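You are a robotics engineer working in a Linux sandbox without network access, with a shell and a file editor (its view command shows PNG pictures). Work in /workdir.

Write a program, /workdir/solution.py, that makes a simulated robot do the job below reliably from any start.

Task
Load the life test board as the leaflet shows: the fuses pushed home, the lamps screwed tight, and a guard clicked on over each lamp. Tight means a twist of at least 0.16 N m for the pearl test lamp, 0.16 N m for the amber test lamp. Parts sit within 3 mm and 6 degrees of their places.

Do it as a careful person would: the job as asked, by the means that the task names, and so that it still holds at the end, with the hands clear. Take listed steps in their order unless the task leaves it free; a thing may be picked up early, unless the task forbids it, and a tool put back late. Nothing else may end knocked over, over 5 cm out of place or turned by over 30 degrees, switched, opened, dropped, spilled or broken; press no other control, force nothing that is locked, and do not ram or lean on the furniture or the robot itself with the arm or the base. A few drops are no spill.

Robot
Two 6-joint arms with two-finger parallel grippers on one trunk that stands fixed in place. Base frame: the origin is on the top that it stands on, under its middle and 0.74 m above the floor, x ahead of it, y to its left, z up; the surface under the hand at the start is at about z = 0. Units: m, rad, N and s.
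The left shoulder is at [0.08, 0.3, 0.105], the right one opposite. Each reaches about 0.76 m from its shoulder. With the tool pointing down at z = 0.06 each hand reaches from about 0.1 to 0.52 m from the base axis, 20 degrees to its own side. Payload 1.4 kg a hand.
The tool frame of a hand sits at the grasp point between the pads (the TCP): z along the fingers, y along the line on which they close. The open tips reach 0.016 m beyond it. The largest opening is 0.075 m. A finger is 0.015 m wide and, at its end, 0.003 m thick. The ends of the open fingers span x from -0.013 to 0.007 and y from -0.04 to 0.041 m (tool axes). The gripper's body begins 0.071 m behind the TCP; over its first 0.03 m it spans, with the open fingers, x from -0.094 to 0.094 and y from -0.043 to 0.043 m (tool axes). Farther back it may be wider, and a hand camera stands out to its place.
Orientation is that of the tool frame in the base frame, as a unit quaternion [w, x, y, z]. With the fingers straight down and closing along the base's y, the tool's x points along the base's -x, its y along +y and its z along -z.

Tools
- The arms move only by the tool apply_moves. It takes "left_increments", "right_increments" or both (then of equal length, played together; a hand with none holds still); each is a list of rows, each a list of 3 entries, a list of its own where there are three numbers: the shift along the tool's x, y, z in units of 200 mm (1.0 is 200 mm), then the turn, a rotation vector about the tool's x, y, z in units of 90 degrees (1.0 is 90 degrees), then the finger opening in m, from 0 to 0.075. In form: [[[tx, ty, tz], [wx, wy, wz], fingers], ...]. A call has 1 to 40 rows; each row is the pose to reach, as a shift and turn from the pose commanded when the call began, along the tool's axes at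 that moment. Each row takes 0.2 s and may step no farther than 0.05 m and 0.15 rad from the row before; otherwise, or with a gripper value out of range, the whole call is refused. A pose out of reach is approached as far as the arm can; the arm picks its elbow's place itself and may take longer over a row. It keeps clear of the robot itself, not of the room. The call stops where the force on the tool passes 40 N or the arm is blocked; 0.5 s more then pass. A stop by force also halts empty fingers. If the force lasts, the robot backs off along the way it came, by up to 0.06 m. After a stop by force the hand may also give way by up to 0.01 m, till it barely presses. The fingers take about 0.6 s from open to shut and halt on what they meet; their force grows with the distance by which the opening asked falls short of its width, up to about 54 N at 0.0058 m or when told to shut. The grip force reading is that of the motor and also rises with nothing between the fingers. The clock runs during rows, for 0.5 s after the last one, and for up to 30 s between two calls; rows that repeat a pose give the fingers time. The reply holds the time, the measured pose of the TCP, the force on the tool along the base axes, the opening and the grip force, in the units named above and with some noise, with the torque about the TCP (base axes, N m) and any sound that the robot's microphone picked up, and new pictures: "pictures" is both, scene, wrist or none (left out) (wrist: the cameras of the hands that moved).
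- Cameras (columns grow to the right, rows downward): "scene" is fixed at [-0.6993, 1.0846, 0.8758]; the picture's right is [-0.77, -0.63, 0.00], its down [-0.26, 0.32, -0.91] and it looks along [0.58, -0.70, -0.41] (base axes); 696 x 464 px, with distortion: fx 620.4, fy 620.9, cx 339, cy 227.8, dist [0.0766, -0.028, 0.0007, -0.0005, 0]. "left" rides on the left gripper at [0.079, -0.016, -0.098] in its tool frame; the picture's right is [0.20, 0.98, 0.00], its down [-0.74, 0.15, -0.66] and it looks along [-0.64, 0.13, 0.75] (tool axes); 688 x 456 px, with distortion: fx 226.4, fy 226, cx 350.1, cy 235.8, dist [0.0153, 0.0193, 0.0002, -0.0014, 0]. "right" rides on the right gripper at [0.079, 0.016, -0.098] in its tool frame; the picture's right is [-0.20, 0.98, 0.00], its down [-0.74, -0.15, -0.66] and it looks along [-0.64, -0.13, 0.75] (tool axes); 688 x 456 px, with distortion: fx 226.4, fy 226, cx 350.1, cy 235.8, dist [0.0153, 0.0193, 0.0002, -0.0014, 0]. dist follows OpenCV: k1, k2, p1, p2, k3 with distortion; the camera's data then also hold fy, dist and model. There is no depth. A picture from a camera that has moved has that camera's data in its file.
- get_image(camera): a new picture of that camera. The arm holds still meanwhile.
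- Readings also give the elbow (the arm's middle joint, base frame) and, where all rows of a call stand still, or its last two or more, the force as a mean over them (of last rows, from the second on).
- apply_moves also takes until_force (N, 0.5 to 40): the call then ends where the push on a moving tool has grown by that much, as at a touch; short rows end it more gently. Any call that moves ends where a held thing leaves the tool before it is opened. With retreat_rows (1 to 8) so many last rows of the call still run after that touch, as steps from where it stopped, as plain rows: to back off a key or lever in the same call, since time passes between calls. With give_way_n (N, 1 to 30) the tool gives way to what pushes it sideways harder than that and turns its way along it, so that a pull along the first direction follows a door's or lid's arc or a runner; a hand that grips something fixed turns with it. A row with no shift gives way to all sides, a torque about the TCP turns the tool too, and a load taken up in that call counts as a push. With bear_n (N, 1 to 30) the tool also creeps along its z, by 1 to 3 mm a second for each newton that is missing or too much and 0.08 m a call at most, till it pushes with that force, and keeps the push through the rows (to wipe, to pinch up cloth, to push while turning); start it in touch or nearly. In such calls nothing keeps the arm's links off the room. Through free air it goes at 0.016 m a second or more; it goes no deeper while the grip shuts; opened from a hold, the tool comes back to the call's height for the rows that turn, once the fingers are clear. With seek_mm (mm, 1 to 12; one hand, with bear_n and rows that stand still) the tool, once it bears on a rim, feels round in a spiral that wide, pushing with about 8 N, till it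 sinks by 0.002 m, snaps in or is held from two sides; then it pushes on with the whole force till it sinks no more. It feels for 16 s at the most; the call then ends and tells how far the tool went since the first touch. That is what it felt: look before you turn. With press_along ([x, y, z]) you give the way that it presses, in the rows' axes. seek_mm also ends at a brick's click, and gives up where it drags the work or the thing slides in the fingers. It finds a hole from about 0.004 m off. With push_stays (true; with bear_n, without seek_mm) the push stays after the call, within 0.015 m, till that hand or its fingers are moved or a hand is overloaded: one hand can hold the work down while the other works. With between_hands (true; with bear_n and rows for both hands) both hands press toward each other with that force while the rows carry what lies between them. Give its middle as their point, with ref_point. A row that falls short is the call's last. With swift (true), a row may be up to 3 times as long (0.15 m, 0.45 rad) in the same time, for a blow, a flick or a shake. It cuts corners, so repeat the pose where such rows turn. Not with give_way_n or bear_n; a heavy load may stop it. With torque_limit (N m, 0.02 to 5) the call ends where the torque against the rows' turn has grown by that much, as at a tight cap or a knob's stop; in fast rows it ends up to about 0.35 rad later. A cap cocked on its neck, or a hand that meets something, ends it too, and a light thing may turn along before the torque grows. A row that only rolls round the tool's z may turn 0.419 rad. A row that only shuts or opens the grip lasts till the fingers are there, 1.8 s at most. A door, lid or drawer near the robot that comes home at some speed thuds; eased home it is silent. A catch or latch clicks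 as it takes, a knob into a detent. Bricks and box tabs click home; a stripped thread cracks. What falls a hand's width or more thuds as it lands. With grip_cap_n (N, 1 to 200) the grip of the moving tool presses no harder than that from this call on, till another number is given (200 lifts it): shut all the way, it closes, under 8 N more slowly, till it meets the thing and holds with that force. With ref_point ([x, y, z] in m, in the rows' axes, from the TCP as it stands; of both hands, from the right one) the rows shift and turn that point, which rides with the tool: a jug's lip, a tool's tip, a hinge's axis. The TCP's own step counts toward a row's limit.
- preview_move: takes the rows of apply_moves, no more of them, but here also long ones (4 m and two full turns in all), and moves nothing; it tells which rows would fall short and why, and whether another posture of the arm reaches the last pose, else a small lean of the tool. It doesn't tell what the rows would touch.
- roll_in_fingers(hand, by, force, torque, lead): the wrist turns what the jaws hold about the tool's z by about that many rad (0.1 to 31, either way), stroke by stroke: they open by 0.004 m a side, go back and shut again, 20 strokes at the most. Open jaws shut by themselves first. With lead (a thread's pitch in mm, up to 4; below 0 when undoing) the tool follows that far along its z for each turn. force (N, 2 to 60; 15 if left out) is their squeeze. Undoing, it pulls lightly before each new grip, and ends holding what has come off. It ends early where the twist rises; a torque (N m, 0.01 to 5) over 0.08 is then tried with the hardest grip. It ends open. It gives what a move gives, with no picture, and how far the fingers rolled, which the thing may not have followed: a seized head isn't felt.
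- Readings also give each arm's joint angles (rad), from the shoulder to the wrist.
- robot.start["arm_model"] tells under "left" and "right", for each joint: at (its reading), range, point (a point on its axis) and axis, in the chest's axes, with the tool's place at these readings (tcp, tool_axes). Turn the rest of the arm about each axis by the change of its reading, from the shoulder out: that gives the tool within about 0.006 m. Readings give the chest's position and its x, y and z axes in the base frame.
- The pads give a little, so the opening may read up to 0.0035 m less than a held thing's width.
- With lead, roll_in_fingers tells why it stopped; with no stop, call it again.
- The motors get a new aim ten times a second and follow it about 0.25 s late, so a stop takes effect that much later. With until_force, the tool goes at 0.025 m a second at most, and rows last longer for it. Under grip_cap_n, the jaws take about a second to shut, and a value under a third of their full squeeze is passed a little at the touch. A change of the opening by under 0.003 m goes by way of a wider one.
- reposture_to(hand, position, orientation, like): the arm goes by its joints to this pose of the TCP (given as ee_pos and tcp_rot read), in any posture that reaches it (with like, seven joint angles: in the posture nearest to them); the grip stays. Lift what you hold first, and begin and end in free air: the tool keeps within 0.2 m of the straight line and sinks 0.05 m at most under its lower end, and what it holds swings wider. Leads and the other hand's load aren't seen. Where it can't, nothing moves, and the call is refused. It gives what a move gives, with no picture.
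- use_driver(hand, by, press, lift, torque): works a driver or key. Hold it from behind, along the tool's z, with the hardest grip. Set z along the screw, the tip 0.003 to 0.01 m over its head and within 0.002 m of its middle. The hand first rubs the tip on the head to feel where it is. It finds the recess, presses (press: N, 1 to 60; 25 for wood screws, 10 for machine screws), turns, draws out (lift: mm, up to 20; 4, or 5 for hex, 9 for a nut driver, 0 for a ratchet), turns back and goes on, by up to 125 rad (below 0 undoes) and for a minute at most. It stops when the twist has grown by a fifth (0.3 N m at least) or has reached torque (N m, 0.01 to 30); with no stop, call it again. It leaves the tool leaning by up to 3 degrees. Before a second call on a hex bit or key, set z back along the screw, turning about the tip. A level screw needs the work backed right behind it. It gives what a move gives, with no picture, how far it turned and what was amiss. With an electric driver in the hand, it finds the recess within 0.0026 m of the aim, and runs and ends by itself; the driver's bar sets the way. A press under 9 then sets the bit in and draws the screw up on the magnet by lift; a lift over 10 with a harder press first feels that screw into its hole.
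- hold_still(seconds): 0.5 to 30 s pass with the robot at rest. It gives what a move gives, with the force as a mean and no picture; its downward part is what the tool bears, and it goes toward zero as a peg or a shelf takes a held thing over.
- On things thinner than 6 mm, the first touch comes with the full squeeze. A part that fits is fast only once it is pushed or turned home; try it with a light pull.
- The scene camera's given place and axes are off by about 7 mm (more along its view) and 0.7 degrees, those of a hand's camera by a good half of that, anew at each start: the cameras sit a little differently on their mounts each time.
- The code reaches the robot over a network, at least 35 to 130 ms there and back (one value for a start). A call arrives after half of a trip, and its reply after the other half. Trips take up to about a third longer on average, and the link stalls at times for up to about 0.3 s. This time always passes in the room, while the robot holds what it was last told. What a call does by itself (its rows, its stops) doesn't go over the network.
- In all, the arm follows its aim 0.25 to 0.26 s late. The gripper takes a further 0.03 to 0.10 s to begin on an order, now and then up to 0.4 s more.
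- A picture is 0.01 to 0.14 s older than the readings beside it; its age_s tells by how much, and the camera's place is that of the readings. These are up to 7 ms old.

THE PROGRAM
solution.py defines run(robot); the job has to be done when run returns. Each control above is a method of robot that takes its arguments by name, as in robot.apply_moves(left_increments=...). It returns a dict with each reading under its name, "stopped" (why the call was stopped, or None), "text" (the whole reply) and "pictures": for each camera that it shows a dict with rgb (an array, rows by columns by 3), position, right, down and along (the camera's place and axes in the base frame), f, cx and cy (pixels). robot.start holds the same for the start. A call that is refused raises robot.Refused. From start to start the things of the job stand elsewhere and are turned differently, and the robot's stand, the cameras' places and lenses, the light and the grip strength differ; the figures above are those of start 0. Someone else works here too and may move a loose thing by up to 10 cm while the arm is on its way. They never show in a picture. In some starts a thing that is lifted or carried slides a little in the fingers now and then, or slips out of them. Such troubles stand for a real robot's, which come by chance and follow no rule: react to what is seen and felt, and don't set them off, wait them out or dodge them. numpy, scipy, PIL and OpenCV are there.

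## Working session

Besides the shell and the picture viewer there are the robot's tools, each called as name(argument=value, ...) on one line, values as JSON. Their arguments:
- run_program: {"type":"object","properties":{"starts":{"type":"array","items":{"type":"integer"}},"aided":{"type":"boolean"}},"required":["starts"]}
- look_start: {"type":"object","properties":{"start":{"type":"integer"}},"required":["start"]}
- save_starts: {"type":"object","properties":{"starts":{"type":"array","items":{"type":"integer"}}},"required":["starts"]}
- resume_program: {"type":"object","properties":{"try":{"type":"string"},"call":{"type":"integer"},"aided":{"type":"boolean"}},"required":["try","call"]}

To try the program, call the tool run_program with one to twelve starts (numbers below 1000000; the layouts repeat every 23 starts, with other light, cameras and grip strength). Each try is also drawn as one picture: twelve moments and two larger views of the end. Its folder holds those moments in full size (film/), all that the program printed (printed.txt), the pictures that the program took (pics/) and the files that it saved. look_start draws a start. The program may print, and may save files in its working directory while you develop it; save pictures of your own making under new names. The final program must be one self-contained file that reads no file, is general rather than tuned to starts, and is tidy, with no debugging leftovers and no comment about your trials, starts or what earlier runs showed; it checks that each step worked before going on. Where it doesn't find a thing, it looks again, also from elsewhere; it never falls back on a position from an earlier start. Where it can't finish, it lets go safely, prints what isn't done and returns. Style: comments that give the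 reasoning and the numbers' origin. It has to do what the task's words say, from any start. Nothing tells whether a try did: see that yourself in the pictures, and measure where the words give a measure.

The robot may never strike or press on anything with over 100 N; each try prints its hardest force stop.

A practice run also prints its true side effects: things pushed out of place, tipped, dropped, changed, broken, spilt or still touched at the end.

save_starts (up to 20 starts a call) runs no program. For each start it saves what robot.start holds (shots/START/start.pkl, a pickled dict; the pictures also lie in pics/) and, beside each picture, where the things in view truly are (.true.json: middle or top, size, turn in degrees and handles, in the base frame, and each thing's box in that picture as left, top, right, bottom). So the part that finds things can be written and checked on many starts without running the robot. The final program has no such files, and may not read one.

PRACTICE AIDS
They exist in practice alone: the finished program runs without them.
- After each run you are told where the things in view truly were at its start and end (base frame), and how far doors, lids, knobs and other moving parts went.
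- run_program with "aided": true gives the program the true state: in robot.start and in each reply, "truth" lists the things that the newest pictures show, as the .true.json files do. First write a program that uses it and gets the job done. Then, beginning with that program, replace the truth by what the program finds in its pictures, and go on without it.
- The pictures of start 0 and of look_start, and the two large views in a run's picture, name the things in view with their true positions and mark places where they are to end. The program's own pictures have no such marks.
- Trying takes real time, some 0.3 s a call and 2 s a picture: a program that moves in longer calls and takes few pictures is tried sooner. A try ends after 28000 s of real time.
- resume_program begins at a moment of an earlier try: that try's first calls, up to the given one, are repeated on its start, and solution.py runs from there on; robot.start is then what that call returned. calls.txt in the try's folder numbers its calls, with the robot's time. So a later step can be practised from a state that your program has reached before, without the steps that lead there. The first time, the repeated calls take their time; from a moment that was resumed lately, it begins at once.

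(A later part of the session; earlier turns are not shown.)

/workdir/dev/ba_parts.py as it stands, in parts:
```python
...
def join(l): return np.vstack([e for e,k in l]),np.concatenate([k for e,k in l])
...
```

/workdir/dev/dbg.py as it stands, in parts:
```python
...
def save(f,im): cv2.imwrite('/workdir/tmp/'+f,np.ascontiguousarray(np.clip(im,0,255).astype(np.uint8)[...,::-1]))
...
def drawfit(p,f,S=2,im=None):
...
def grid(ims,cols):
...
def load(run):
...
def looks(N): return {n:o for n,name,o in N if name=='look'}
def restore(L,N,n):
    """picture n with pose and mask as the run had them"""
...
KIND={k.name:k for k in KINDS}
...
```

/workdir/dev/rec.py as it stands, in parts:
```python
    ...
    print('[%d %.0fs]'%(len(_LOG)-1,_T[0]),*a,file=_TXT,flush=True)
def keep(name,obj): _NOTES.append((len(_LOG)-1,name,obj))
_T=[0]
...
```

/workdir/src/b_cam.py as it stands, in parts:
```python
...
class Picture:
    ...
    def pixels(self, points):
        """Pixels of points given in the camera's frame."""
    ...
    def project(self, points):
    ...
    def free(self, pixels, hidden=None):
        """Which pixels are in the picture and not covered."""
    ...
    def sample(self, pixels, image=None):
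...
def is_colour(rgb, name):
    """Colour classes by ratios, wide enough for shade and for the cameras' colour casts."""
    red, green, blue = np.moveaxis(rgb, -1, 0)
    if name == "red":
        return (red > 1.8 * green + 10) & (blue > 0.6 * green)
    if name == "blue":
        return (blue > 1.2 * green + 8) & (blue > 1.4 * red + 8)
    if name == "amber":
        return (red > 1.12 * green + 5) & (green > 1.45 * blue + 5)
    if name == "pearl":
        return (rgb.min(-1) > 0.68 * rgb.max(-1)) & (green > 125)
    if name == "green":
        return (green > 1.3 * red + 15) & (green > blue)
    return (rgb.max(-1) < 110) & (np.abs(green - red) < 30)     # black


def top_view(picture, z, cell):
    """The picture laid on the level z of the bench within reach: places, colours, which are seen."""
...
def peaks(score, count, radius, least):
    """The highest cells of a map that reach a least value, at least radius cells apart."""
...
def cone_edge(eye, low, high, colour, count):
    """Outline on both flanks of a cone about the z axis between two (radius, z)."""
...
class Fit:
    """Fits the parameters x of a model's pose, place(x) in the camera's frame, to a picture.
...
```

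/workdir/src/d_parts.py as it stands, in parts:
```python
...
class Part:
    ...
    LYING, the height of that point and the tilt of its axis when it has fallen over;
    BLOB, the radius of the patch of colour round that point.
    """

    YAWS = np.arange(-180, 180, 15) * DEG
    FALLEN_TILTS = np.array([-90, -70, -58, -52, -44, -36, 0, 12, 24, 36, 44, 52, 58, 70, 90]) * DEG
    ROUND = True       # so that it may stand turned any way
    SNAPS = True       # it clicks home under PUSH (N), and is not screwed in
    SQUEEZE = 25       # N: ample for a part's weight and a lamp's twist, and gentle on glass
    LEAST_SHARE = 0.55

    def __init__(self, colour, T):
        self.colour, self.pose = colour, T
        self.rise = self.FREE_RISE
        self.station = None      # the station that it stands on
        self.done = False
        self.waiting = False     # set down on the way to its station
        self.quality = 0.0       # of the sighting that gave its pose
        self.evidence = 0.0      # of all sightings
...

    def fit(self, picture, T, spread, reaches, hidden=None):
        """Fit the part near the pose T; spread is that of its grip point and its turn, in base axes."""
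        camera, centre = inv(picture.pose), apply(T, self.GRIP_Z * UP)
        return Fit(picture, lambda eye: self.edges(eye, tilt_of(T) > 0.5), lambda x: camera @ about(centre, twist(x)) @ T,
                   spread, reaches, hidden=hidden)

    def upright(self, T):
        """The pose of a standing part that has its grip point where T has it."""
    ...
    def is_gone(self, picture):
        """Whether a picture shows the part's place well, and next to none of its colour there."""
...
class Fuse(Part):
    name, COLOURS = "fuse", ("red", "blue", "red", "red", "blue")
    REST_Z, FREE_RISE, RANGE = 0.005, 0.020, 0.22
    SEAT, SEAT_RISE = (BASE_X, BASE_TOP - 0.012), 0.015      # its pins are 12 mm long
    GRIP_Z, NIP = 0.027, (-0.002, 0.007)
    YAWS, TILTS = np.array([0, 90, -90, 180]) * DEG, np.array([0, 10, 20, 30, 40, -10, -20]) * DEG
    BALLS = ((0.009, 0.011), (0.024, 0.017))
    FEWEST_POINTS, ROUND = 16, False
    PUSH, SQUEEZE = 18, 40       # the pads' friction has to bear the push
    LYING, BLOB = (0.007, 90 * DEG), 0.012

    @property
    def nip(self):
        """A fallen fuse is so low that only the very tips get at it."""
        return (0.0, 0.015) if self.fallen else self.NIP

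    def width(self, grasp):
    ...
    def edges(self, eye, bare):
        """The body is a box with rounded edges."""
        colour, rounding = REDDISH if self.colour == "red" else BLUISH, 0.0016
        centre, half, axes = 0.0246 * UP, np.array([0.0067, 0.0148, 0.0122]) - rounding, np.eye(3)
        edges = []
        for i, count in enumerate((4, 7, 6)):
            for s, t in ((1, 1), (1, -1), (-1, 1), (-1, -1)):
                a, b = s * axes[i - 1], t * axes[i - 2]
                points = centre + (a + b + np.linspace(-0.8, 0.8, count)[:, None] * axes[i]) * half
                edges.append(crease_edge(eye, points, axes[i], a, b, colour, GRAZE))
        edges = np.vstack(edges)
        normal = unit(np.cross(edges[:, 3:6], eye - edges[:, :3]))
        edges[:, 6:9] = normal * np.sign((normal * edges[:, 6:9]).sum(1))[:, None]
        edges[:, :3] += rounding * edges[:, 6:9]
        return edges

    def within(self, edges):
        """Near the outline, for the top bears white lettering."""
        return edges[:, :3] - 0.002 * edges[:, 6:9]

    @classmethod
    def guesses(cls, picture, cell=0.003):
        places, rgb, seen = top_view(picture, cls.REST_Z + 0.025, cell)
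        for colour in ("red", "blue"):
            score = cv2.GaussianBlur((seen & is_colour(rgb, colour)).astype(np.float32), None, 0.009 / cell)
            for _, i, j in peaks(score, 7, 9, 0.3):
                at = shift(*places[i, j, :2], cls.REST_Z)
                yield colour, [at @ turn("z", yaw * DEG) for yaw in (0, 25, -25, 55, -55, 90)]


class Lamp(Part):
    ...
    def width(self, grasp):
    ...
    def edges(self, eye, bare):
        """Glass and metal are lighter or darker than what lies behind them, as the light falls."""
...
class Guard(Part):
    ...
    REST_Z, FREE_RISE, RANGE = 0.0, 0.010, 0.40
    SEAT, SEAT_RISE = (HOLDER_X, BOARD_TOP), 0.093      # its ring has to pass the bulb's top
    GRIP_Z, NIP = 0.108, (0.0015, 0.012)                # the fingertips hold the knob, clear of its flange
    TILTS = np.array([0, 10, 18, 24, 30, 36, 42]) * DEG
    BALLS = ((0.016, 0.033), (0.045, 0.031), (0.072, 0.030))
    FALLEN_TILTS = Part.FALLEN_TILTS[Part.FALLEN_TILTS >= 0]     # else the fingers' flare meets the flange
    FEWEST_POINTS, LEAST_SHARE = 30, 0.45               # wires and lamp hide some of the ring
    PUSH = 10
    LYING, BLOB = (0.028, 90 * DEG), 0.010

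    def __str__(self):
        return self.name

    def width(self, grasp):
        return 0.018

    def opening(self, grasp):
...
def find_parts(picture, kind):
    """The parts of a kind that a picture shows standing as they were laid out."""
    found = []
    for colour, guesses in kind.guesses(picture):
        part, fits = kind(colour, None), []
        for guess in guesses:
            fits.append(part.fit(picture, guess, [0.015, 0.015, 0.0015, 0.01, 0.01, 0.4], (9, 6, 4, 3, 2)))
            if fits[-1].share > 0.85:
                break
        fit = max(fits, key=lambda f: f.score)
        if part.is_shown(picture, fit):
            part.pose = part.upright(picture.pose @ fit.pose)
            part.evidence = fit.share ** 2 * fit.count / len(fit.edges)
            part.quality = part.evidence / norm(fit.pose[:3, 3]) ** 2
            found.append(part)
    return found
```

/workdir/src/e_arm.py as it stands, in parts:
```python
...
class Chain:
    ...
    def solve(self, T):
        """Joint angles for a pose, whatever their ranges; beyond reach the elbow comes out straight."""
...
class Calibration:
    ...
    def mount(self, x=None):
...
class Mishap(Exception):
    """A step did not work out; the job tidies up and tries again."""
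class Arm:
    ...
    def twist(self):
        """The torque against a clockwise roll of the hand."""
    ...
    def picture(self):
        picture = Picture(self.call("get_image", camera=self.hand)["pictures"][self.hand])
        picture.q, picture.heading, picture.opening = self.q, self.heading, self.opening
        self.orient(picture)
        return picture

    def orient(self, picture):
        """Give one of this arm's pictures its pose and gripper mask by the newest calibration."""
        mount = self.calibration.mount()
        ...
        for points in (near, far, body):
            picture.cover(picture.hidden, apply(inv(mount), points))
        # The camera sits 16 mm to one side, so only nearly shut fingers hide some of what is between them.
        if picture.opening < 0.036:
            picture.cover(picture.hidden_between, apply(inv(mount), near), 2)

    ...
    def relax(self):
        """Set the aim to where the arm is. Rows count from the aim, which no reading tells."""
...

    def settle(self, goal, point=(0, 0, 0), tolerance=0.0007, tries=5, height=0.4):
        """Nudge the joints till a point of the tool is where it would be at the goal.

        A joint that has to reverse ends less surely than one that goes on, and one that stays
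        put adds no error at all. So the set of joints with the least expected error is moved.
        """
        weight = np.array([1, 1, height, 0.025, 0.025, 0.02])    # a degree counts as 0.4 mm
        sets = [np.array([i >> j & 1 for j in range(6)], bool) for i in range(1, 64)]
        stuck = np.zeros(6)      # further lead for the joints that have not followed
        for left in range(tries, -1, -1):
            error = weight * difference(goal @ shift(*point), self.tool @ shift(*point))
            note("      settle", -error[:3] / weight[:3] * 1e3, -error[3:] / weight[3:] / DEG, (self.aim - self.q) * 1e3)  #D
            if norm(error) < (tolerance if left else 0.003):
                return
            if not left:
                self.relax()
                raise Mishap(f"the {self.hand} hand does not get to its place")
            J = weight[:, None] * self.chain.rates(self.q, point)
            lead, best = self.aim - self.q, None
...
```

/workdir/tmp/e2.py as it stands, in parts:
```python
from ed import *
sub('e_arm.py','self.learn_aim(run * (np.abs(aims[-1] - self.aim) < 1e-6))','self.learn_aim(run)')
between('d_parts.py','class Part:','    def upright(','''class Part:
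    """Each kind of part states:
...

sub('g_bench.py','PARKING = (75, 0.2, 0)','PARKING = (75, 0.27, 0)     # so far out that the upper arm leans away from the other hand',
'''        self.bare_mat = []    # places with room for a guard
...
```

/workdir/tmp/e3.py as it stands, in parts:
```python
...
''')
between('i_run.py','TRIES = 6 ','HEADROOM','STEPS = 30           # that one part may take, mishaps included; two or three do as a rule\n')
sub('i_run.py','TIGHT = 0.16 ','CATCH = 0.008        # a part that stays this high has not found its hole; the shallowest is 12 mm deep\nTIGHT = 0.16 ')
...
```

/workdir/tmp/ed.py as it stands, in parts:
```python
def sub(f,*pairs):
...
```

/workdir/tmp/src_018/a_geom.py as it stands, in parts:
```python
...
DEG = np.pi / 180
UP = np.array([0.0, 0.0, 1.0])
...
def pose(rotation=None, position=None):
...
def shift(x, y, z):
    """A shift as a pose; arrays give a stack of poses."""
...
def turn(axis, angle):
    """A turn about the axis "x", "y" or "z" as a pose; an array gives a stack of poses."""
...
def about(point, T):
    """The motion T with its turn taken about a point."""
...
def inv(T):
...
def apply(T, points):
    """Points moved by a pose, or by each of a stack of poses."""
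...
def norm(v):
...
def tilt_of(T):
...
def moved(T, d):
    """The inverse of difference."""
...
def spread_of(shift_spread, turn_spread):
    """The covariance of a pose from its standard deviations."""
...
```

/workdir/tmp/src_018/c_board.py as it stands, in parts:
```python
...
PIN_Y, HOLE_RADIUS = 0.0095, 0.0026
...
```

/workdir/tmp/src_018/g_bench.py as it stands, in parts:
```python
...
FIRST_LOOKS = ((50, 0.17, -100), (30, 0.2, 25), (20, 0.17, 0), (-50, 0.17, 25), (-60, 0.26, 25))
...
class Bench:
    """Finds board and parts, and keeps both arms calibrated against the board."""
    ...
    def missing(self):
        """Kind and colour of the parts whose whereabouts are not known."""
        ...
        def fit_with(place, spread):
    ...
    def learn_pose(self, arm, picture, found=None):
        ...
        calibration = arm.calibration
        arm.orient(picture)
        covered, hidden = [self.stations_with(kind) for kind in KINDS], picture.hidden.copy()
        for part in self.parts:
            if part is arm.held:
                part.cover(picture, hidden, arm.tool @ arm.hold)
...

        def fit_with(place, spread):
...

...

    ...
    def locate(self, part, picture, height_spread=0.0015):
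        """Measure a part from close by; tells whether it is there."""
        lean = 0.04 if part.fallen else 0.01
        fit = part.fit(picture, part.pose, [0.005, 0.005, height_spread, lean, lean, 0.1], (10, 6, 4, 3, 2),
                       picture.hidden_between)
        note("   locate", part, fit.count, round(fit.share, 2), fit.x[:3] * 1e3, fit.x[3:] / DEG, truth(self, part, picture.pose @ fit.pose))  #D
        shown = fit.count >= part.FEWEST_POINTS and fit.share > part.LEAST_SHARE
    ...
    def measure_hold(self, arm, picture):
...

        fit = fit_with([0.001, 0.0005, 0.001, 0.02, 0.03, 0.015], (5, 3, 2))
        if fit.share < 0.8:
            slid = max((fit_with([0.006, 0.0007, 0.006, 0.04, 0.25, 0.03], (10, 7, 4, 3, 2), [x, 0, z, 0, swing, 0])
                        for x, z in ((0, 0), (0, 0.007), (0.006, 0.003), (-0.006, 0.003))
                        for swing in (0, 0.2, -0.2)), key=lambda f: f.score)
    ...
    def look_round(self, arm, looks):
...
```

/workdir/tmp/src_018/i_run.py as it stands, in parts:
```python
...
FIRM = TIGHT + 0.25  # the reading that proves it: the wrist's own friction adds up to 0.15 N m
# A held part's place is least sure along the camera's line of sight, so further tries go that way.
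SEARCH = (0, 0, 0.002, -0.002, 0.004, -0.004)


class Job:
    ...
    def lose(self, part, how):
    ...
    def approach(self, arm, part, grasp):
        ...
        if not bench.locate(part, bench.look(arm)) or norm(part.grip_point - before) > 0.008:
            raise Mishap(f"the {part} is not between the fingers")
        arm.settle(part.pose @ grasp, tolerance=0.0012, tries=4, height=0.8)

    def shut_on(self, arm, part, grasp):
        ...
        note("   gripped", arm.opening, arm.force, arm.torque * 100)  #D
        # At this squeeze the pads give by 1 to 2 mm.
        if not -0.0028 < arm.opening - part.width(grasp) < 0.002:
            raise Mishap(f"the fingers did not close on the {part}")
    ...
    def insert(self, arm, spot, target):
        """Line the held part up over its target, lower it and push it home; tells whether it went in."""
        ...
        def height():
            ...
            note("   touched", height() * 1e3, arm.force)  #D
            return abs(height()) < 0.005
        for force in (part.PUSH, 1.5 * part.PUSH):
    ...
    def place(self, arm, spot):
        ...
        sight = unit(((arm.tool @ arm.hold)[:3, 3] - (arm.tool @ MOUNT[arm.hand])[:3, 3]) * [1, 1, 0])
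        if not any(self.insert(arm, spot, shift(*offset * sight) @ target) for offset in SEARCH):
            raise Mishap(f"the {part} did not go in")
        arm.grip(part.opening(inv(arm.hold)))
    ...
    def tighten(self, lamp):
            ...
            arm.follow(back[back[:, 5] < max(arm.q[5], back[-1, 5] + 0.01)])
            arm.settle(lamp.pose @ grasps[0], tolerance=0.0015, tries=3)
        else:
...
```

```bash
cd /workdir/tmp && python3 - <<'E'
from ed import *
sub('d_parts.py','a, b, colour, GRAZE))','a, b, colour, grazing=0.2))',
'''        """The body is a box with rounded edges."""
''','''        """The body is a box with rounded edges; a face seen at under 12 degrees only mirrors the mat."""
''',
'''    SQUEEZE = 25       # N: ample for a part's weight and a lamp's twist, and gentle on glass
''','''    SQUEEZE = 25       # N: ample for a part's weight and a lamp's twist, and gentle on glass
    WOBBLE = 0.02      # rad that it may lean towards a pad
''',
'''    FEWEST_POINTS, ROUND = 16, False
''','''    FEWEST_POINTS, ROUND, WOBBLE = 16, False, 0.006
''')
sub('b_cam.py','''        return (red > 1.8 * green + 10) & (blue > 0.6 * green)''','''        return (red > np.minimum(1.8 * green + 10, green + 80)) & (blue > 0.6 * green)''',
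'wide enough for shade and for','wide enough for shade, glare and')
sub('e_arm.py','''        # The camera sits 16 mm to one side, so only nearly shut fingers hide some of what is between them.
''','''        # The camera sits 16 mm to one side; only a finger as near the middle hides what is between them.
''',
'''    def settle(self, goal, point=(0, 0, 0), tolerance=0.0007, tries=5, height=0.4):''','''    def settle(self, goal, point=(0, 0, 0), tolerance=0.0006, height=0.4):''',
'''        put adds no error at all. So the set of joints with the least expected error is moved.
''','''        put adds no error at all. So the set of joints with the least expected error is moved.
        The tolerance grows with each nudge, for any of them may overshoot.
''',
'''        for left in range(tries, -1, -1):
''','''        for nudges in range(11):
''',
'''            if norm(error) < (tolerance if left else 0.003):
                return
            if not left:
                self.relax()
                raise Mishap(f"the {self.hand} hand does not get to its place")
''','''            if norm(error) < min(tolerance * 1.17 ** nudges, 0.003):
                return
            if nudges == 10 or (nudges >= 3 and norm(error) > 0.008):
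                self.relax()
                raise Mishap(f"the {self.hand} hand does not get to its place")
''')
sub('g_bench.py','''        """Measure a part from close by; tells whether it is there."""
''','''        """Measure a part from close by; tells whether it is there.

        One on the board stands where its seat has it, even if its outline fades into what lies behind.
        """
''',
'''part.upright(picture.pose @ fit.pose)
        return shown
''','''part.upright(picture.pose @ fit.pose)
        return shown or (part.station is not None and not part.is_gone(picture))
''',
'[0.001, 0.0005, 0.001, 0.02, 0.03, 0.015]','[0.001, 0.0005, 0.001, part.WOBBLE, 0.03, part.WOBBLE]',
'''            slid = max((fit_with([0.006, 0.0007, 0.006, 0.04, 0.25, 0.03], (10, 7, 4, 3, 2), [x, 0, z, 0, swing, 0])
''','''            spread = [0.006, 0.0007, 0.006, 2 * part.WOBBLE, 0.25, 2 * part.WOBBLE]
            slid = max((fit_with(spread, (10, 7, 4, 3, 2), [x, 0, z, 0, swing, 0])
''',
'''            arm.orient(picture)
        return pictures
''','''            arm.orient(picture)
            keep("look", dict(hand=arm.hand, pose=picture.pose, tool=picture.pose @ inv(arm.calibration.mount()), opening=picture.opening, board=self.board, held=None, tag="far", parts=[(p.name, p.colour, p.pose, p.station) for p in self.parts]), picture.n)  #D
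        return pictures
''')
sub('e_arm.py','''        self.orient(picture)
        return picture
''','''        self.orient(picture)
        picture.n = keep(None, None)  #D
        return picture
''')
sub('i_run.py','''# A held part's place is least sure along the camera's line of sight, so further tries go that way.
SEARCH = (0, 0, 0.002, -0.002, 0.004, -0.004)
''','''# Tries at finding a hole, in mm along and across the camera's line of sight; along it is less sure.
SEARCH = ((0, 0), (0, 0), (2, 0), (-2, 0), (0, 1.5), (0, -1.5), (4, 0), (-4, 0))
''',
'''        if not any(self.insert(arm, spot, shift(*offset * sight) @ target) for offset in SEARCH):
''','''        offsets = np.array(SEARCH) / 1000 @ [sight, np.cross(UP, sight)]
        if not any(self.insert(arm, spot, shift(*offset) @ target) for offset in offsets):
''',
'tolerance=0.0012, tries=4, height=0.8','tolerance=0.001, height=0.8',
'tolerance=0.0015, tries=3','tolerance=0.0014',
'return abs(height()) < 0.005','return -0.003 < height() < 0.005',
'''        # At this squeeze the pads give by 1 to 2 mm.
''','''        if arm.opening < part.width(grasp) / 3:
            self.lose(part, "is not between the fingers")
        # At this squeeze the pads give by 1 to 2 mm.
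''',
'''            raise Mishap(f"the {part} is not between the fingers")''','''            raise Mishap(f"the {part} does not show between the fingers")''')
s=open('/workdir/dev/rec.py').read()
s=s.replace("def keep(name,obj): _NOTES.append((len(_LOG)-1,name,obj))","def keep(name,obj,n=None):\n    if name: _NOTES.append((n or len(_LOG)-1,name,obj))\n    return len(_LOG)-1")
open('/workdir/dev/rec.py','w').write(s)
E
cat ../dev/t_survey.py; grep -h "TRUTH\|DROP" ../runs/017_*/trace.txt | sed "s/'size.*'yaw'/yaw/; s/'box.*//" | cut -c1-170
```

```text
exec(open('/workdir/dev/dbg.py').read())
np.set_printoptions(precision=1)
if '-v' not in sys.argv: note=lambda *a:None
LAY=pickle.load(open('/workdir/dev/layouts.pkl','rb'))
def replay(run):
    L,N=load(run)
    class R: start=L[0][2]
    b=Bench(R); pics={h:[] for h in HANDS}; truth={}
    for n,(name,kw,r) in enumerate(L[1:],1):
        for t in r.get('truth') or []: truth[tuple(t['centre'])]=t
        if name=='get_image':
            a=b.arms[HANDS.index(kw['camera'])]; p=pic(L,n); p.q,p.heading,p.opening,p.n=a.q,a.heading,a.opening,n; a.orient(p); pics[a.hand].append(p)
        else:
            a=b.arms[0 if 'left_increments' in kw or kw.get('hand')=='left' else 1]; R.x=staticmethod(lambda:r); a.call('x')
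    return b,pics,list(truth.values())
for run in [a for a in sys.argv[1:] if a[0]!='-']:
    b,pics,truth=replay(run); t0=time.time()
    for a in b.arms: b.calibrate(a,pics[a.hand][:4]); [a.orient(p) for p in pics[a.hand]]
    t1=time.time()
    Y=round(b.board[1,3]*20)/20; W=shift(.3,Y,0)@inv(b.board)
    print(run,'Y',Y,b.board[:2,3]*1e3,round(yaw_of(b.board)/DEG,1),[(a.calibration.finger_views,a.calibration.board_views) for a in b.arms],round(t1-t0,1))
    for kind in KINDS:
        S=sorted((p for h in HANDS for P in pics[h][:4] for p in find_parts(P,kind)),key=lambda p:-p.quality); M=[]
        for s in S:
            same=[p for p in M if norm(p.pose[:2,3]-s.pose[:2,3])<.025 and p.colour==s.colour]
            if same: same[0].evidence+=s.evidence
            else: M.append(s)
        T=[t for t in truth if t['name'].endswith(kind.name)]; out=[]
        for t in T:
            m=[p for p in M if norm((W@p.pose)[:2,3]-t['centre'][:2])<.02 and (p.colour in t['name'] or kind is Guard)]
            if m: out.append('%.0f/%.1f'%(norm((W@m[0].pose)[:2,3]-t['centre'][:2])*1e3,m[0].evidence)+('/%.0f'%(yaw_of(W@m[0].pose)/DEG-t['yaw']-90) if kind is Fuse else '')); M.remove(m[0])
            else: out.append('MISS%s%s'%(t['name'][0],t['centre'][:2]))
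        print('  ',kind.name,*out,'| false',*['%s%d,%d/%.1f'%(p.colour[0],*((W@p.pose)[:2,3]*1e3),p.evidence) for p in M])
    print('  ',round(time.time()-t1,1))
[41 74s] DROP red fuse [244.5 -98.1 107.6]
[57 101s] DROP blue fuse [211.9   8.1 124. ]
[72 125s] DROP pearl lamp [ 337.7 -326.4  194.4]
[89 149s] DROP amber lamp [298.2 -47.8 174.6]
[105 170s] DROP guard [120.7  63.2 190.2]
[127 209s] TRUTH {'name': 'red fuse', 'centre': [0.18, -0.048, 0.007], yaw: 70.0, 'tilt': 90, 'foot_top_z': [0.0, 0.014]}
[133 219s] TRUTH {'name': 'blue fuse', 'centre': [0.186, -0.008, 0.007], yaw: -45.0, 'tilt': 90, 'foot_top_z': [0.0, 0.014]}
[139 231s] TRUTH {'name': 'amber test lamp', 'centre': [0.297, -0.049, 0.066], yaw: 4.0, 'tilt': 0, 'foot_top_z': [0.022, 0.11]}
[145 244s] TRUTH {'name': 'pearl test lamp', 'centre': [0.289, -0.336, 0.02], yaw: -74.0, 'tilt': 78, 'foot_top_z': [-0.022, 0.063]}
[151 257s] TRUTH {'name': 'wire guard', 'centre': [0.117, 0.064, 0.057], yaw: -67.0, 'tilt': 0, 'foot_top_z': [0.0, 0.114]}
[42 82s] DROP red fuse [259.2  87.5  85.9]
[57 103s] DROP blue fuse [263.9 163.7  98.5]
[73 126s] DROP pearl lamp [ 335.8 -275.9  160.4]
[90 150s] DROP amber lamp [315.5 147.4 145.9]
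[106 180s] DROP guard [334.9 127.6 254.3]
[127 212s] TRUTH {'name': 'red fuse', 'centre': [0.264, 0.1, 0.053], yaw: -90.0, 'tilt': 1, 'foot_top_z': [0.035, 0.071]}
[134 230s] TRUTH {'name': 'blue fuse', 'centre': [0.177, 0.196, 0.007], yaw: -69.0, 'tilt': 90, 'foot_top_z': [0.0, 0.014]}
[140 242s] TRUTH {'name': 'pearl test lamp', 'centre': [0.36, -0.284, 0.043], yaw: 28.0, 'tilt': 78, 'foot_top_z': [0.002, 0.085]}
[148 257s] TRUTH {'name': 'amber test lamp', 'centre': [0.467, 0.232, 0.025], yaw: -113.0, 'tilt': 93, 'foot_top_z': [-0.004, 0.055]}
[156 276s] TRUTH {'name': 'wire guard', 'centre': [0.425, 0.104, 0.028], yaw: 13.0, 'tilt': 94, 'foot_top_z': [-0.015, 0.071]}
[41 76s] DROP red fuse [227.3 -68.2 136.5]
[62 113s] DROP pearl lamp [ 306.6 -303.1  221.3]
[77 135s] DROP amber lamp [310.8  51.4 166. ]
[95 164s] DROP guard [385.4 204.4 190.6]
[116 197s] TRUTH {'name': 'red fuse', 'centre': [0.218, -0.07, 0.016], yaw: -89.0, 'tilt': 30, 'foot_top_z': [-0.003, 0.035]}
[122 207s] TRUTH {'name': 'amber test lamp', 'centre': [0.368, -0.31, 0.049], yaw: -94.0, 'tilt': 7, 'foot_top_z': [0.002, 0.096]}
[128 221s] TRUTH {'name': 'pearl test lamp', 'centre': [0.13, -0.31, 0.02], yaw: 20.0, 'tilt': 78, 'foot_top_z': [-0.022, 0.063]}
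[130 224s] TRUTH {'name': 'wire guard', 'centre': [0.441, 0.268, 0.028], yaw: -45.0, 'tilt': 94, 'foot_top_z': [-0.015, 0.071]}
[41 81s] DROP red fuse [232.6 152.4 114.5]
[56 101s] DROP blue fuse [240.4 210.5 102. ]
[71 125s] DROP pearl lamp [ 294.5 -154.9  206.6]
[86 156s] DROP amber lamp [330.3 241.9 154.4]
[101 175s] DROP guard [268.7 399.6 188.4]
[122 208s] TRUTH {'name': 'red fuse', 'centre': [0.204, 0.123, 0.015], yaw: -57.0, 'tilt': 90, 'foot_top_z': [0.0, 0.03]}
[129 226s] TRUTH {'name': 'blue fuse', 'centre': [0.185, 0.219, 0.007], yaw: -123.0, 'tilt': 90, 'foot_top_z': [0.0, 0.014]}
[135 237s] TRUTH {'name': 'pearl test lamp', 'centre': [0.336, -0.191, 0.049], yaw: -79.0, 'tilt': 10, 'foot_top_z': [0.0, 0.098]}
[143 253s] TRUTH {'name': 'amber test lamp', 'centre': [0.246, -0.17, 0.049], yaw: -76.0, 'tilt': 7, 'foot_top_z': [0.003, 0.096]}
[149 265s] TRUTH {'name': 'wire guard', 'centre': [0.265, 0.392, 0.057], yaw: -114.0, 'tilt': 0, 'foot_top_z': [0.0, 0.114]}
```

```bash
cd /workdir/tmp && cat >> ../dev/dbg.py <<'E'
class Replay:
    """a robot that gives back the replies of a run"""
    class Refused(Exception): pass
    def __init__(s,L): s.L=L; s.n=0; s.start=L[0][2]
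    def __getattr__(s,name):
        def f(**kw):
            s.n+=1; assert s.L[s.n][0]==name,(s.n,name,s.L[s.n][0]); r=dict(s.L[s.n][2])
            if r.get('pictures'): r['pictures']={c:{**p,'rgb':cv2.imdecode(p['rgb'],1)} for c,p in r['pictures'].items()}
            return r
        return f
E
cat > s0.py <<'E'
exec(open('/workdir/dev/dbg.py').read())
note=lambda *a:None
def case(run):
    L,N=load(run); lk=looks(N); b=Bench(Replay(L))
    for a in b.arms: a.relax()
    before=[p for a in b.arms for p in b.look_round(a,FIRST_LOOKS)]
    far=[restore(L,N,n)[0] for n,o in lk.items() if o.get('tag')=='far']; o=[o for o in lk.values() if o.get('tag')=='far'][0]
    n0=min(n for n,o in lk.items() if o.get('tag')=='far')
    W=o['board']@inv(shift(.3,round(o['board'][1,3]*20)/20,0)); b.parts=[]
    for name,col,T,st in o['parts']: b.parts.append(KIND[name](col,T))
    tr={}
    for l in L[n0:]:
        for t in l[2].get('truth') or []:
            c=apply(W,t['centre'])
            if t['name'][-4:] in('fuse','lamp','uard') and (t['tilt']>5 or all(norm((c-p.pose[:3,3])[:2])>.012 for p in b.parts)): tr[(t['name'],*np.round(c[:2]*50))]=(c,t)
    close={}
    for n,o in lk.items():
        if o.get('tag','far')!='far': close.setdefault(o['tag'],[]).append(restore(L,N,n)[0])
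    return b,before,far,close,list(tr.values())
E
cat > s1.py <<'E'
exec(open('s0.py').read())
def patches(pictures, kind, colour, levels, cell=0.005):
    maps=[]
    for z in levels:
        total, weights = 0, 0.3 ** -2
        for picture in pictures:
            places, rgb, seen = top_view(picture, z, cell)
            weight = seen / (norm(places - picture.pose[:3, 3]) ** 2+.01)
            total, weights = total + weight * is_colour(rgb, colour), weights + weight
        maps.append(cv2.GaussianBlur(total / weights, None, 0.5 * kind.BLOB / cell))
    return places,np.array(maps)
for run in ('017_start24','017_start27','017_start28','017_start29'):
    b,before,far,close,tr=case(run); print(run)
    for c,t in tr: print('   ',t['name'],(c*1e3).round(),t['tilt'])
    for kind,colour in b.missing():
        t0=time.time(); levels=np.arange(kind.LYING[0],kind.GRIP_Z+.045,kind.BLOB)
        places,now=patches(far,kind,colour,levels); score=now-patches(before,kind,colour,levels)[1]
        out=[]
        for v,i,j in peaks(score.max(0),4,7,0.05):
            p=np.r_[places[i,j,:2],levels[score[:,i,j].argmax()]]
            d=min([norm((p-c)[:2]) for c,t in tr if t['name'].endswith(kind.name) and (colour in t['name'] or kind is Guard)],default=9)
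            out.append('%.2f (%d,%d,%d) d%d'%(v,*(p*1e3),d*1e3))
        print(' ',colour,' | '.join(out),round(time.time()-t0,1))
E
OMP_NUM_THREADS=1 python3 s1.py
```

```text
017_start24
    red fuse [184. -46.   7.] 90
    blue fuse [190.  -6.   7.] 90
    amber test lamp [301. -46.  66.] 0
    pearl test lamp [ 296. -333.   20.] 78
    wire guard [120.  66.  57.] 0
  blue 0.51 (185,-4,7) d4 | 0.26 (165,-34,67) d38 | 0.18 (165,25,55) d39 | 0.12 (160,-159,7) d157 1.1
  red 0.72 (190,-49,7) d7 | 0.27 (170,-14,55) d33 | 0.25 (165,-74,67) d35 | 0.07 (165,-144,67) d101 1.0
  amber 0.57 (310,-49,68) d10 | 0.40 (275,-54,90) d27 | 0.37 (345,-39,46) d44 | 0.27 (380,-9,24) d86 0.6
  pearl 0.73 (285,-334,24) d10 | 0.55 (250,-324,68) d46 | 0.44 (320,-329,24) d24 | 0.36 (150,-104,24) d270 1.1
  black 0.62 (120,75,107) d9 | 0.61 (270,-389,77) d479 | 0.50 (235,-364,127) d445 | 0.49 (300,-24,28) d201 4.7
017_start27
    red fuse [260.  85.  53.] 1
    blue fuse [181. 187.   7.] 90
    pearl test lamp [ 408. -282.   49.] 8
    amber test lamp [472. 202.  25.] 93
    pearl test lamp [ 328. -305.   43.] 78
    wire guard [421.  78.  28.] 94
  blue 0.69 (190,190,7) d9 | 0.21 (180,155,31) d32 | 0.19 (165,115,67) d74 | 0.19 (545,-745,55) d1001 0.8
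  red 0.61 (260,85,55) d0 | 0.39 (300,70,7) d42 | 0.14 (285,110,31) d34 | 0.10 (305,140,7) d70 0.8
  amber 0.54 (450,205,24) d22 | 0.35 (415,210,46) d57 | 0.28 (485,200,24) d12 | 0.21 (380,230,90) d96 0.8
  pearl 0.47 (145,85,46) d430 | 0.45 (310,-294,46) d20 | 0.42 (150,120,24) d460 | 0.41 (345,-324,24) d26 0.9
  black 0.51 (360,-249,48) d333 | 0.48 (380,-279,28) d359 | 0.48 (430,35,28) d43 | 0.47 (325,-244,67) d336 2.5
017_start28
    red fuse [224. -65.  16.] 30
    amber test lamp [164. 107.  20.] 78
    pearl test lamp [ 131. -303.   20.] 78
    amber test lamp [ 369. -308.   49.] 7
    wire guard [129. 141.  57.] 0
    wire guard [454. 268.  28.] 94
  red 0.46 (225,-59,19) d5 | 0.19 (200,-34,55) d38 | 0.13 (200,-84,67) d31 | 0.10 (235,-94,7) d31 0.8
  amber 0.59 (180,115,24) d18 | 0.35 (150,95,46) d18 | 0.23 (155,60,90) d47 | 0.22 (185,150,24) d47 0.7
  pearl 0.60 (130,-289,24) d13 | 0.43 (195,-119,24) d194 | 0.35 (135,-324,24) d22 | 0.34 (120,-254,46) d49 1.0
  black 0.72 (295,-294,57) d466 | 0.65 (305,-374,48) d544 | 0.61 (325,-314,28) d496 | 0.59 (260,-299,97) d459 2.3
017_start29
    red fuse [214. 130.  15.] 90
    blue fuse [194. 226.   7.] 90
    pearl test lamp [ 370. -108.   34.] 47
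    amber test lamp [341. 232.  72.] 23
    pearl test lamp [ 350. -182.   49.] 10
    amber test lamp [ 260. -162.   49.] 7
    wire guard [271. 400.  57.] 0
  blue 0.67 (190,230,7) d5 | 0.22 (530,-664,67) d952 | 0.17 (155,215,67) d40 | 0.17 (550,-715,55) d1006 1.0
  amber 0.63 (340,225,90) d6 | 0.47 (375,230,68) d34 | 0.30 (305,230,90) d35 | 0.26 (405,250,46) d66 0.6
  pearl 0.67 (360,-114,46) d12 | 0.56 (395,-109,24) d24 | 0.52 (325,-109,68) d45 | 0.39 (165,135,46) d317 1.1
  black 0.76 (185,-164,77) d571 | 0.74 (270,400,97) d1 | 0.51 (200,-199,48) d604 | 0.48 (340,-119,28) d524 2.9
```

```bash
cd /workdir/tmp && python3 - <<'E'
from ed import *
sub('d_parts.py','''        edges[:, :3] += rounding * edges[:, 6:9]
        return edges

    def within(self, edges):
        """Near the outline, for the top bears white lettering."""
        return edges[:, :3] - 0.002 * edges[:, 6:9]
''','''        edges[:, :3] += rounding * edges[:, 6:9]
        return np.vstack([edges, self.pin_edges(eye)]) if bare else edges

    @staticmethod
    def pin_edges(eye):
        """The flanks of the brass pins, as far as the body does not hide them."""
        edges = np.vstack([cone_edge(eye - [0, y, 0], (0.002, 0.001), (0.002, 0.011), [1, 0, -1], 3) + y * np.eye(12)[1]
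                           for y in (PIN_Y, -PIN_Y)])
        sight = eye - edges[:, :3]
        at_body = edges[:, :2] + sight[:, :2] * (0.0124 - edges[:, 2:3]) / np.maximum(sight[:, 2:], 1e-6)
        return edges[(np.abs(at_body) > [0.009, 0.017]).any(1)]

    def within(self, edges):
        """Near the body's outline, for the top bears white lettering."""
        return (edges[:, :3] - 0.002 * edges[:, 6:9])[edges[:, 2] > 0.011]
''',
'''    def fit(self, picture, T, spread, reaches, hidden=None):''','''    def fit(self, picture, T, spread, reaches, hidden=None, bare=False):''',
'''        return Fit(picture, lambda eye: self.edges(eye, tilt_of(T) > 0.5), lambda x: camera @ about(centre, twist(x)) @ T,
''','''        return Fit(picture, lambda eye: self.edges(eye, bare), lambda x: camera @ about(centre, twist(x)) @ T,
''',
'(0.028, 90 * DEG), 0.010','(0.025, 94 * DEG), 0.010')
sub('g_bench.py','''                       picture.hidden_between)
        note("   locate"''','''                       picture.hidden_between, part.fallen)
        note("   locate"''')
E
cat > s2.py <<'E'
exec(open('s1.py').read().split('for run in')[0])
def fit_views(self, pictures, T, reaches=(9, 6, 4, 3, 2)):
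    wide = spread_of(0.01, 0.3)
    for reach in reaches:
        fits = [self.fit(picture, T, wide, [reach], bare=True) for picture in pictures]
        x = np.linalg.solve(np.linalg.inv(wide) + sum(fit.information for fit in fits),
                            sum(np.linalg.solve(fit.covariance, fit.x) for fit in fits))
        T = about(apply(T, self.GRIP_Z * UP), twist(x)) @ T
    fits = [self.fit(picture, T, spread_of(0.001, 0.01), [2], bare=True) for picture in pictures]
    within = np.concatenate([is_colour(p.sample(p.pixels(apply(f.pose, self.within(f.edges)))), self.colour) for p,f in zip(pictures,fits)])
    return sum(f.count for f in fits)/sum(len(f.edges) for f in fits)*min(1,within.mean()/.6), T, fits
def best_views(pictures, point, count):
    near=[p for p in pictures if apply(inv(p.pose),point)[2]>.05 and p.free(p.project(point+.02*np.vstack([np.eye(3),-np.eye(3)]))).all()]
    return sorted(near,key=lambda p:norm(p.pose[:3,3]-point))[:count]
def starts(part,point):
    return [shift(*point) @ turn('z',h*DEG) @ turn('y',t) @ turn('z',r*DEG) @ shift(0,0,-part.GRIP_Z) for h in range(0,360,15 if part.ROUND else 30) for t in (0.15,0.7,part.LYING[1]) for r in ((0,) if part.ROUND else (0,90))]
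def search(part,pictures,point,keep=6):
    views=best_views(pictures,point,3)
    if len(views)<2: return 0,None,None,views
    rough=sorted((fit_views(part,views[:2],T,(9,5)) for T in starts(part,point)),key=lambda r:-r[0])[:keep]
    return *max((fit_views(part,views,r[1],(6,4,3,2)) for r in rough),key=lambda r:r[0]),views
ims=[]
for run in sys.argv[1:]:
    b,before,far,close,tr=case(run); print(run)
    for kind,colour in b.missing():
        t0=time.time(); levels=np.arange(kind.LYING[0],kind.GRIP_Z+.045,kind.BLOB); part=kind(colour,None)
        places,now=patches(far,kind,colour,levels); score=now-patches(before,kind,colour,levels)[1]
        def err(T):
            p=apply(T,[0,0,{'fuse':.018,'lamp':.044,'guard':.057}[part.name]])
            c,t=min([(c,t) for c,t in tr if t['name'].endswith(kind.name) and (colour in t['name'] or kind is Guard)],key=lambda a:norm(a[0]-p))
            return 'd%d t%d/%d'%(norm(c-p)*1e3,tilt_of(T)/DEG,t['tilt'])
        res=[]
        for v,i,j in peaks(score.max(0),8,10,0.3):
            r=search(part,far,np.r_[places[i,j,:2],levels[score[:,i,j].argmax()]])
            if r[0]: res.append(r)
        print(' ',colour,' | '.join('%.2f %s'%(r[0],err(r[1])) for r in res),round(time.time()-t0,1))
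        r=max(res,key=lambda r:r[0]); r=search(part,far+sum(close.values(),[]),apply(r[1],kind.GRIP_Z*UP)); print('       close %.2f'%r[0],err(r[1]),[round(f.share,2) for f in r[2]])
        p,f=r[3][0],r[2][0]; S=4 if kind is Fuse else 2; im=np.pad(drawfit(p,f,S),((150,150),(150,150),(0,0))); c=(p.project(apply(r[1],kind.GRIP_Z*UP*.6))*S).astype(int)+150; ims.append(im[c[1]-130:c[1]+130,c[0]-130:c[0]+130])
save('m_%s.png'%run[-2:],grid(ims,5))
E
export OMP_NUM_THREADS=1; (python3 s2.py 017_start24 017_start27 > o1.txt 2>&1 &  python3 s2.py 017_start29 017_start28 > o2.txt 2>&1; wait); cat o1.txt o2.txt; python3 ../mont.py m.png 1 1 m_27.png m_28.png
```

```text
017_start24
  blue 0.76 d2 t55/90 6.1
       close 0.94 d1 t89/90 [0.83, 1.0, 1.0]
  red 0.88 d1 t89/90 5.6
       close 0.98 d1 t94/90 [0.97, 0.97, 1.0]
  amber 0.84 d0 t1/0 4.2
       close 0.91 d0 t0/0 [0.92, 0.98, 0.82]
  pearl 0.76 d13 t38/78 | 0.26 d80 t10/78 | 0.30 d258 t20/78 10.4
       close 0.91 d0 t75/78 [0.94, 0.94, 0.87]
  black 0.19 d442 t32/0 | 0.73 d3 t0/0 | 0.20 d224 t37/0 | 0.12 d448 t14/0 | 0.17 d437 t97/0 | 0.22 d167 t40/0 31.4
       close 0.58 d1 t1/0 [0.56, 0.62, 0.56]
017_start27
  blue 0.82 d0 t90/90 5.0
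       close 0.92 d0 t91/90 [1.0, 1.0, 0.78]
  red 0.97 d0 t2/1 6.5
       close 0.90 d0 t3/1 [0.97, 0.88, 0.85]
  amber 0.74 d10 t58/93 5.5
       close 0.87 d0 t92/93 [0.86, 0.84, 0.9]
  pearl 0.28 d409 t99/78 | 0.33 d13 t30/78 | 0.81 d4 t76/78 | 0.35 d468 t7/78 17.4
       close 0.89 d1 t74/78 [0.92, 0.9, 0.84]
  black 0.23 d366 t41/94 | 0.62 d0 t94/94 | 0.17 d336 t10/94 | 0.14 d58 t5/94 | 0.20 d123 t92/94 | 0.14 d554 t69/94 | 0.18 d561 t87/94 | 0.17 d104 t95/94 37.1
       close 0.70 d1 t94/94 [0.78, 0.69, 0.64]
017_start29
  blue 0.77 d1 t90/90 5.8
       close 0.86 d1 t89/90 [0.83, 0.87, 0.87]
  amber 0.72 d1 t22/23 | 0.22 d58 t45/23 9.2
       close 0.70 d1 t19/23 [0.71, 0.75, 0.76]
  pearl 0.97 d7 t47/47 | 0.95 d3 t40/47 | 0.59 d14 t35/47 | 0.40 d297 t94/47 17.1
       close 0.90 d1 t46/47 [0.9, 1.0, 0.89]
  black 0.19 d575 t10/0 | 0.72 d0 t0/0 | 0.25 d527 t39/0 | 0.07 d640 t45/0 | 0.15 d567 t41/0 | 0.16 d624 t16/0 | 0.21 d541 t39/0 32.4
       close 0.68 d0 t0/0 [0.71, 0.65, 0.69]
017_start28
  red 0.65 d0 t21/30 5.6
       close 1.00 d0 t30/30 [1.0, 1.0, 1.0]
  amber 0.73 d1 t76/78 4.5
       close 0.77 d1 t77/78 [0.74, 0.69, 0.87]
  pearl 0.84 d0 t77/78 | 0.40 d193 t10/78 | 0.32 d61 t15/78 13.6
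       close 0.62 d1 t76/78 [0.02, 0.9, 0.94]
  black 0.14 d514 t93/0 | 0.15 d588 t77/0 | 0.51 d2 t3/0 | 0.20 d524 t9/0 | 0.57 d2 t93/94 | 0.18 d456 t12/0 | 0.16 d562 t88/0 | 0.12 d34 t84/94 42.1
       close 0.66 d4 t94/94 [0.59, 0.69, 0.69]
```

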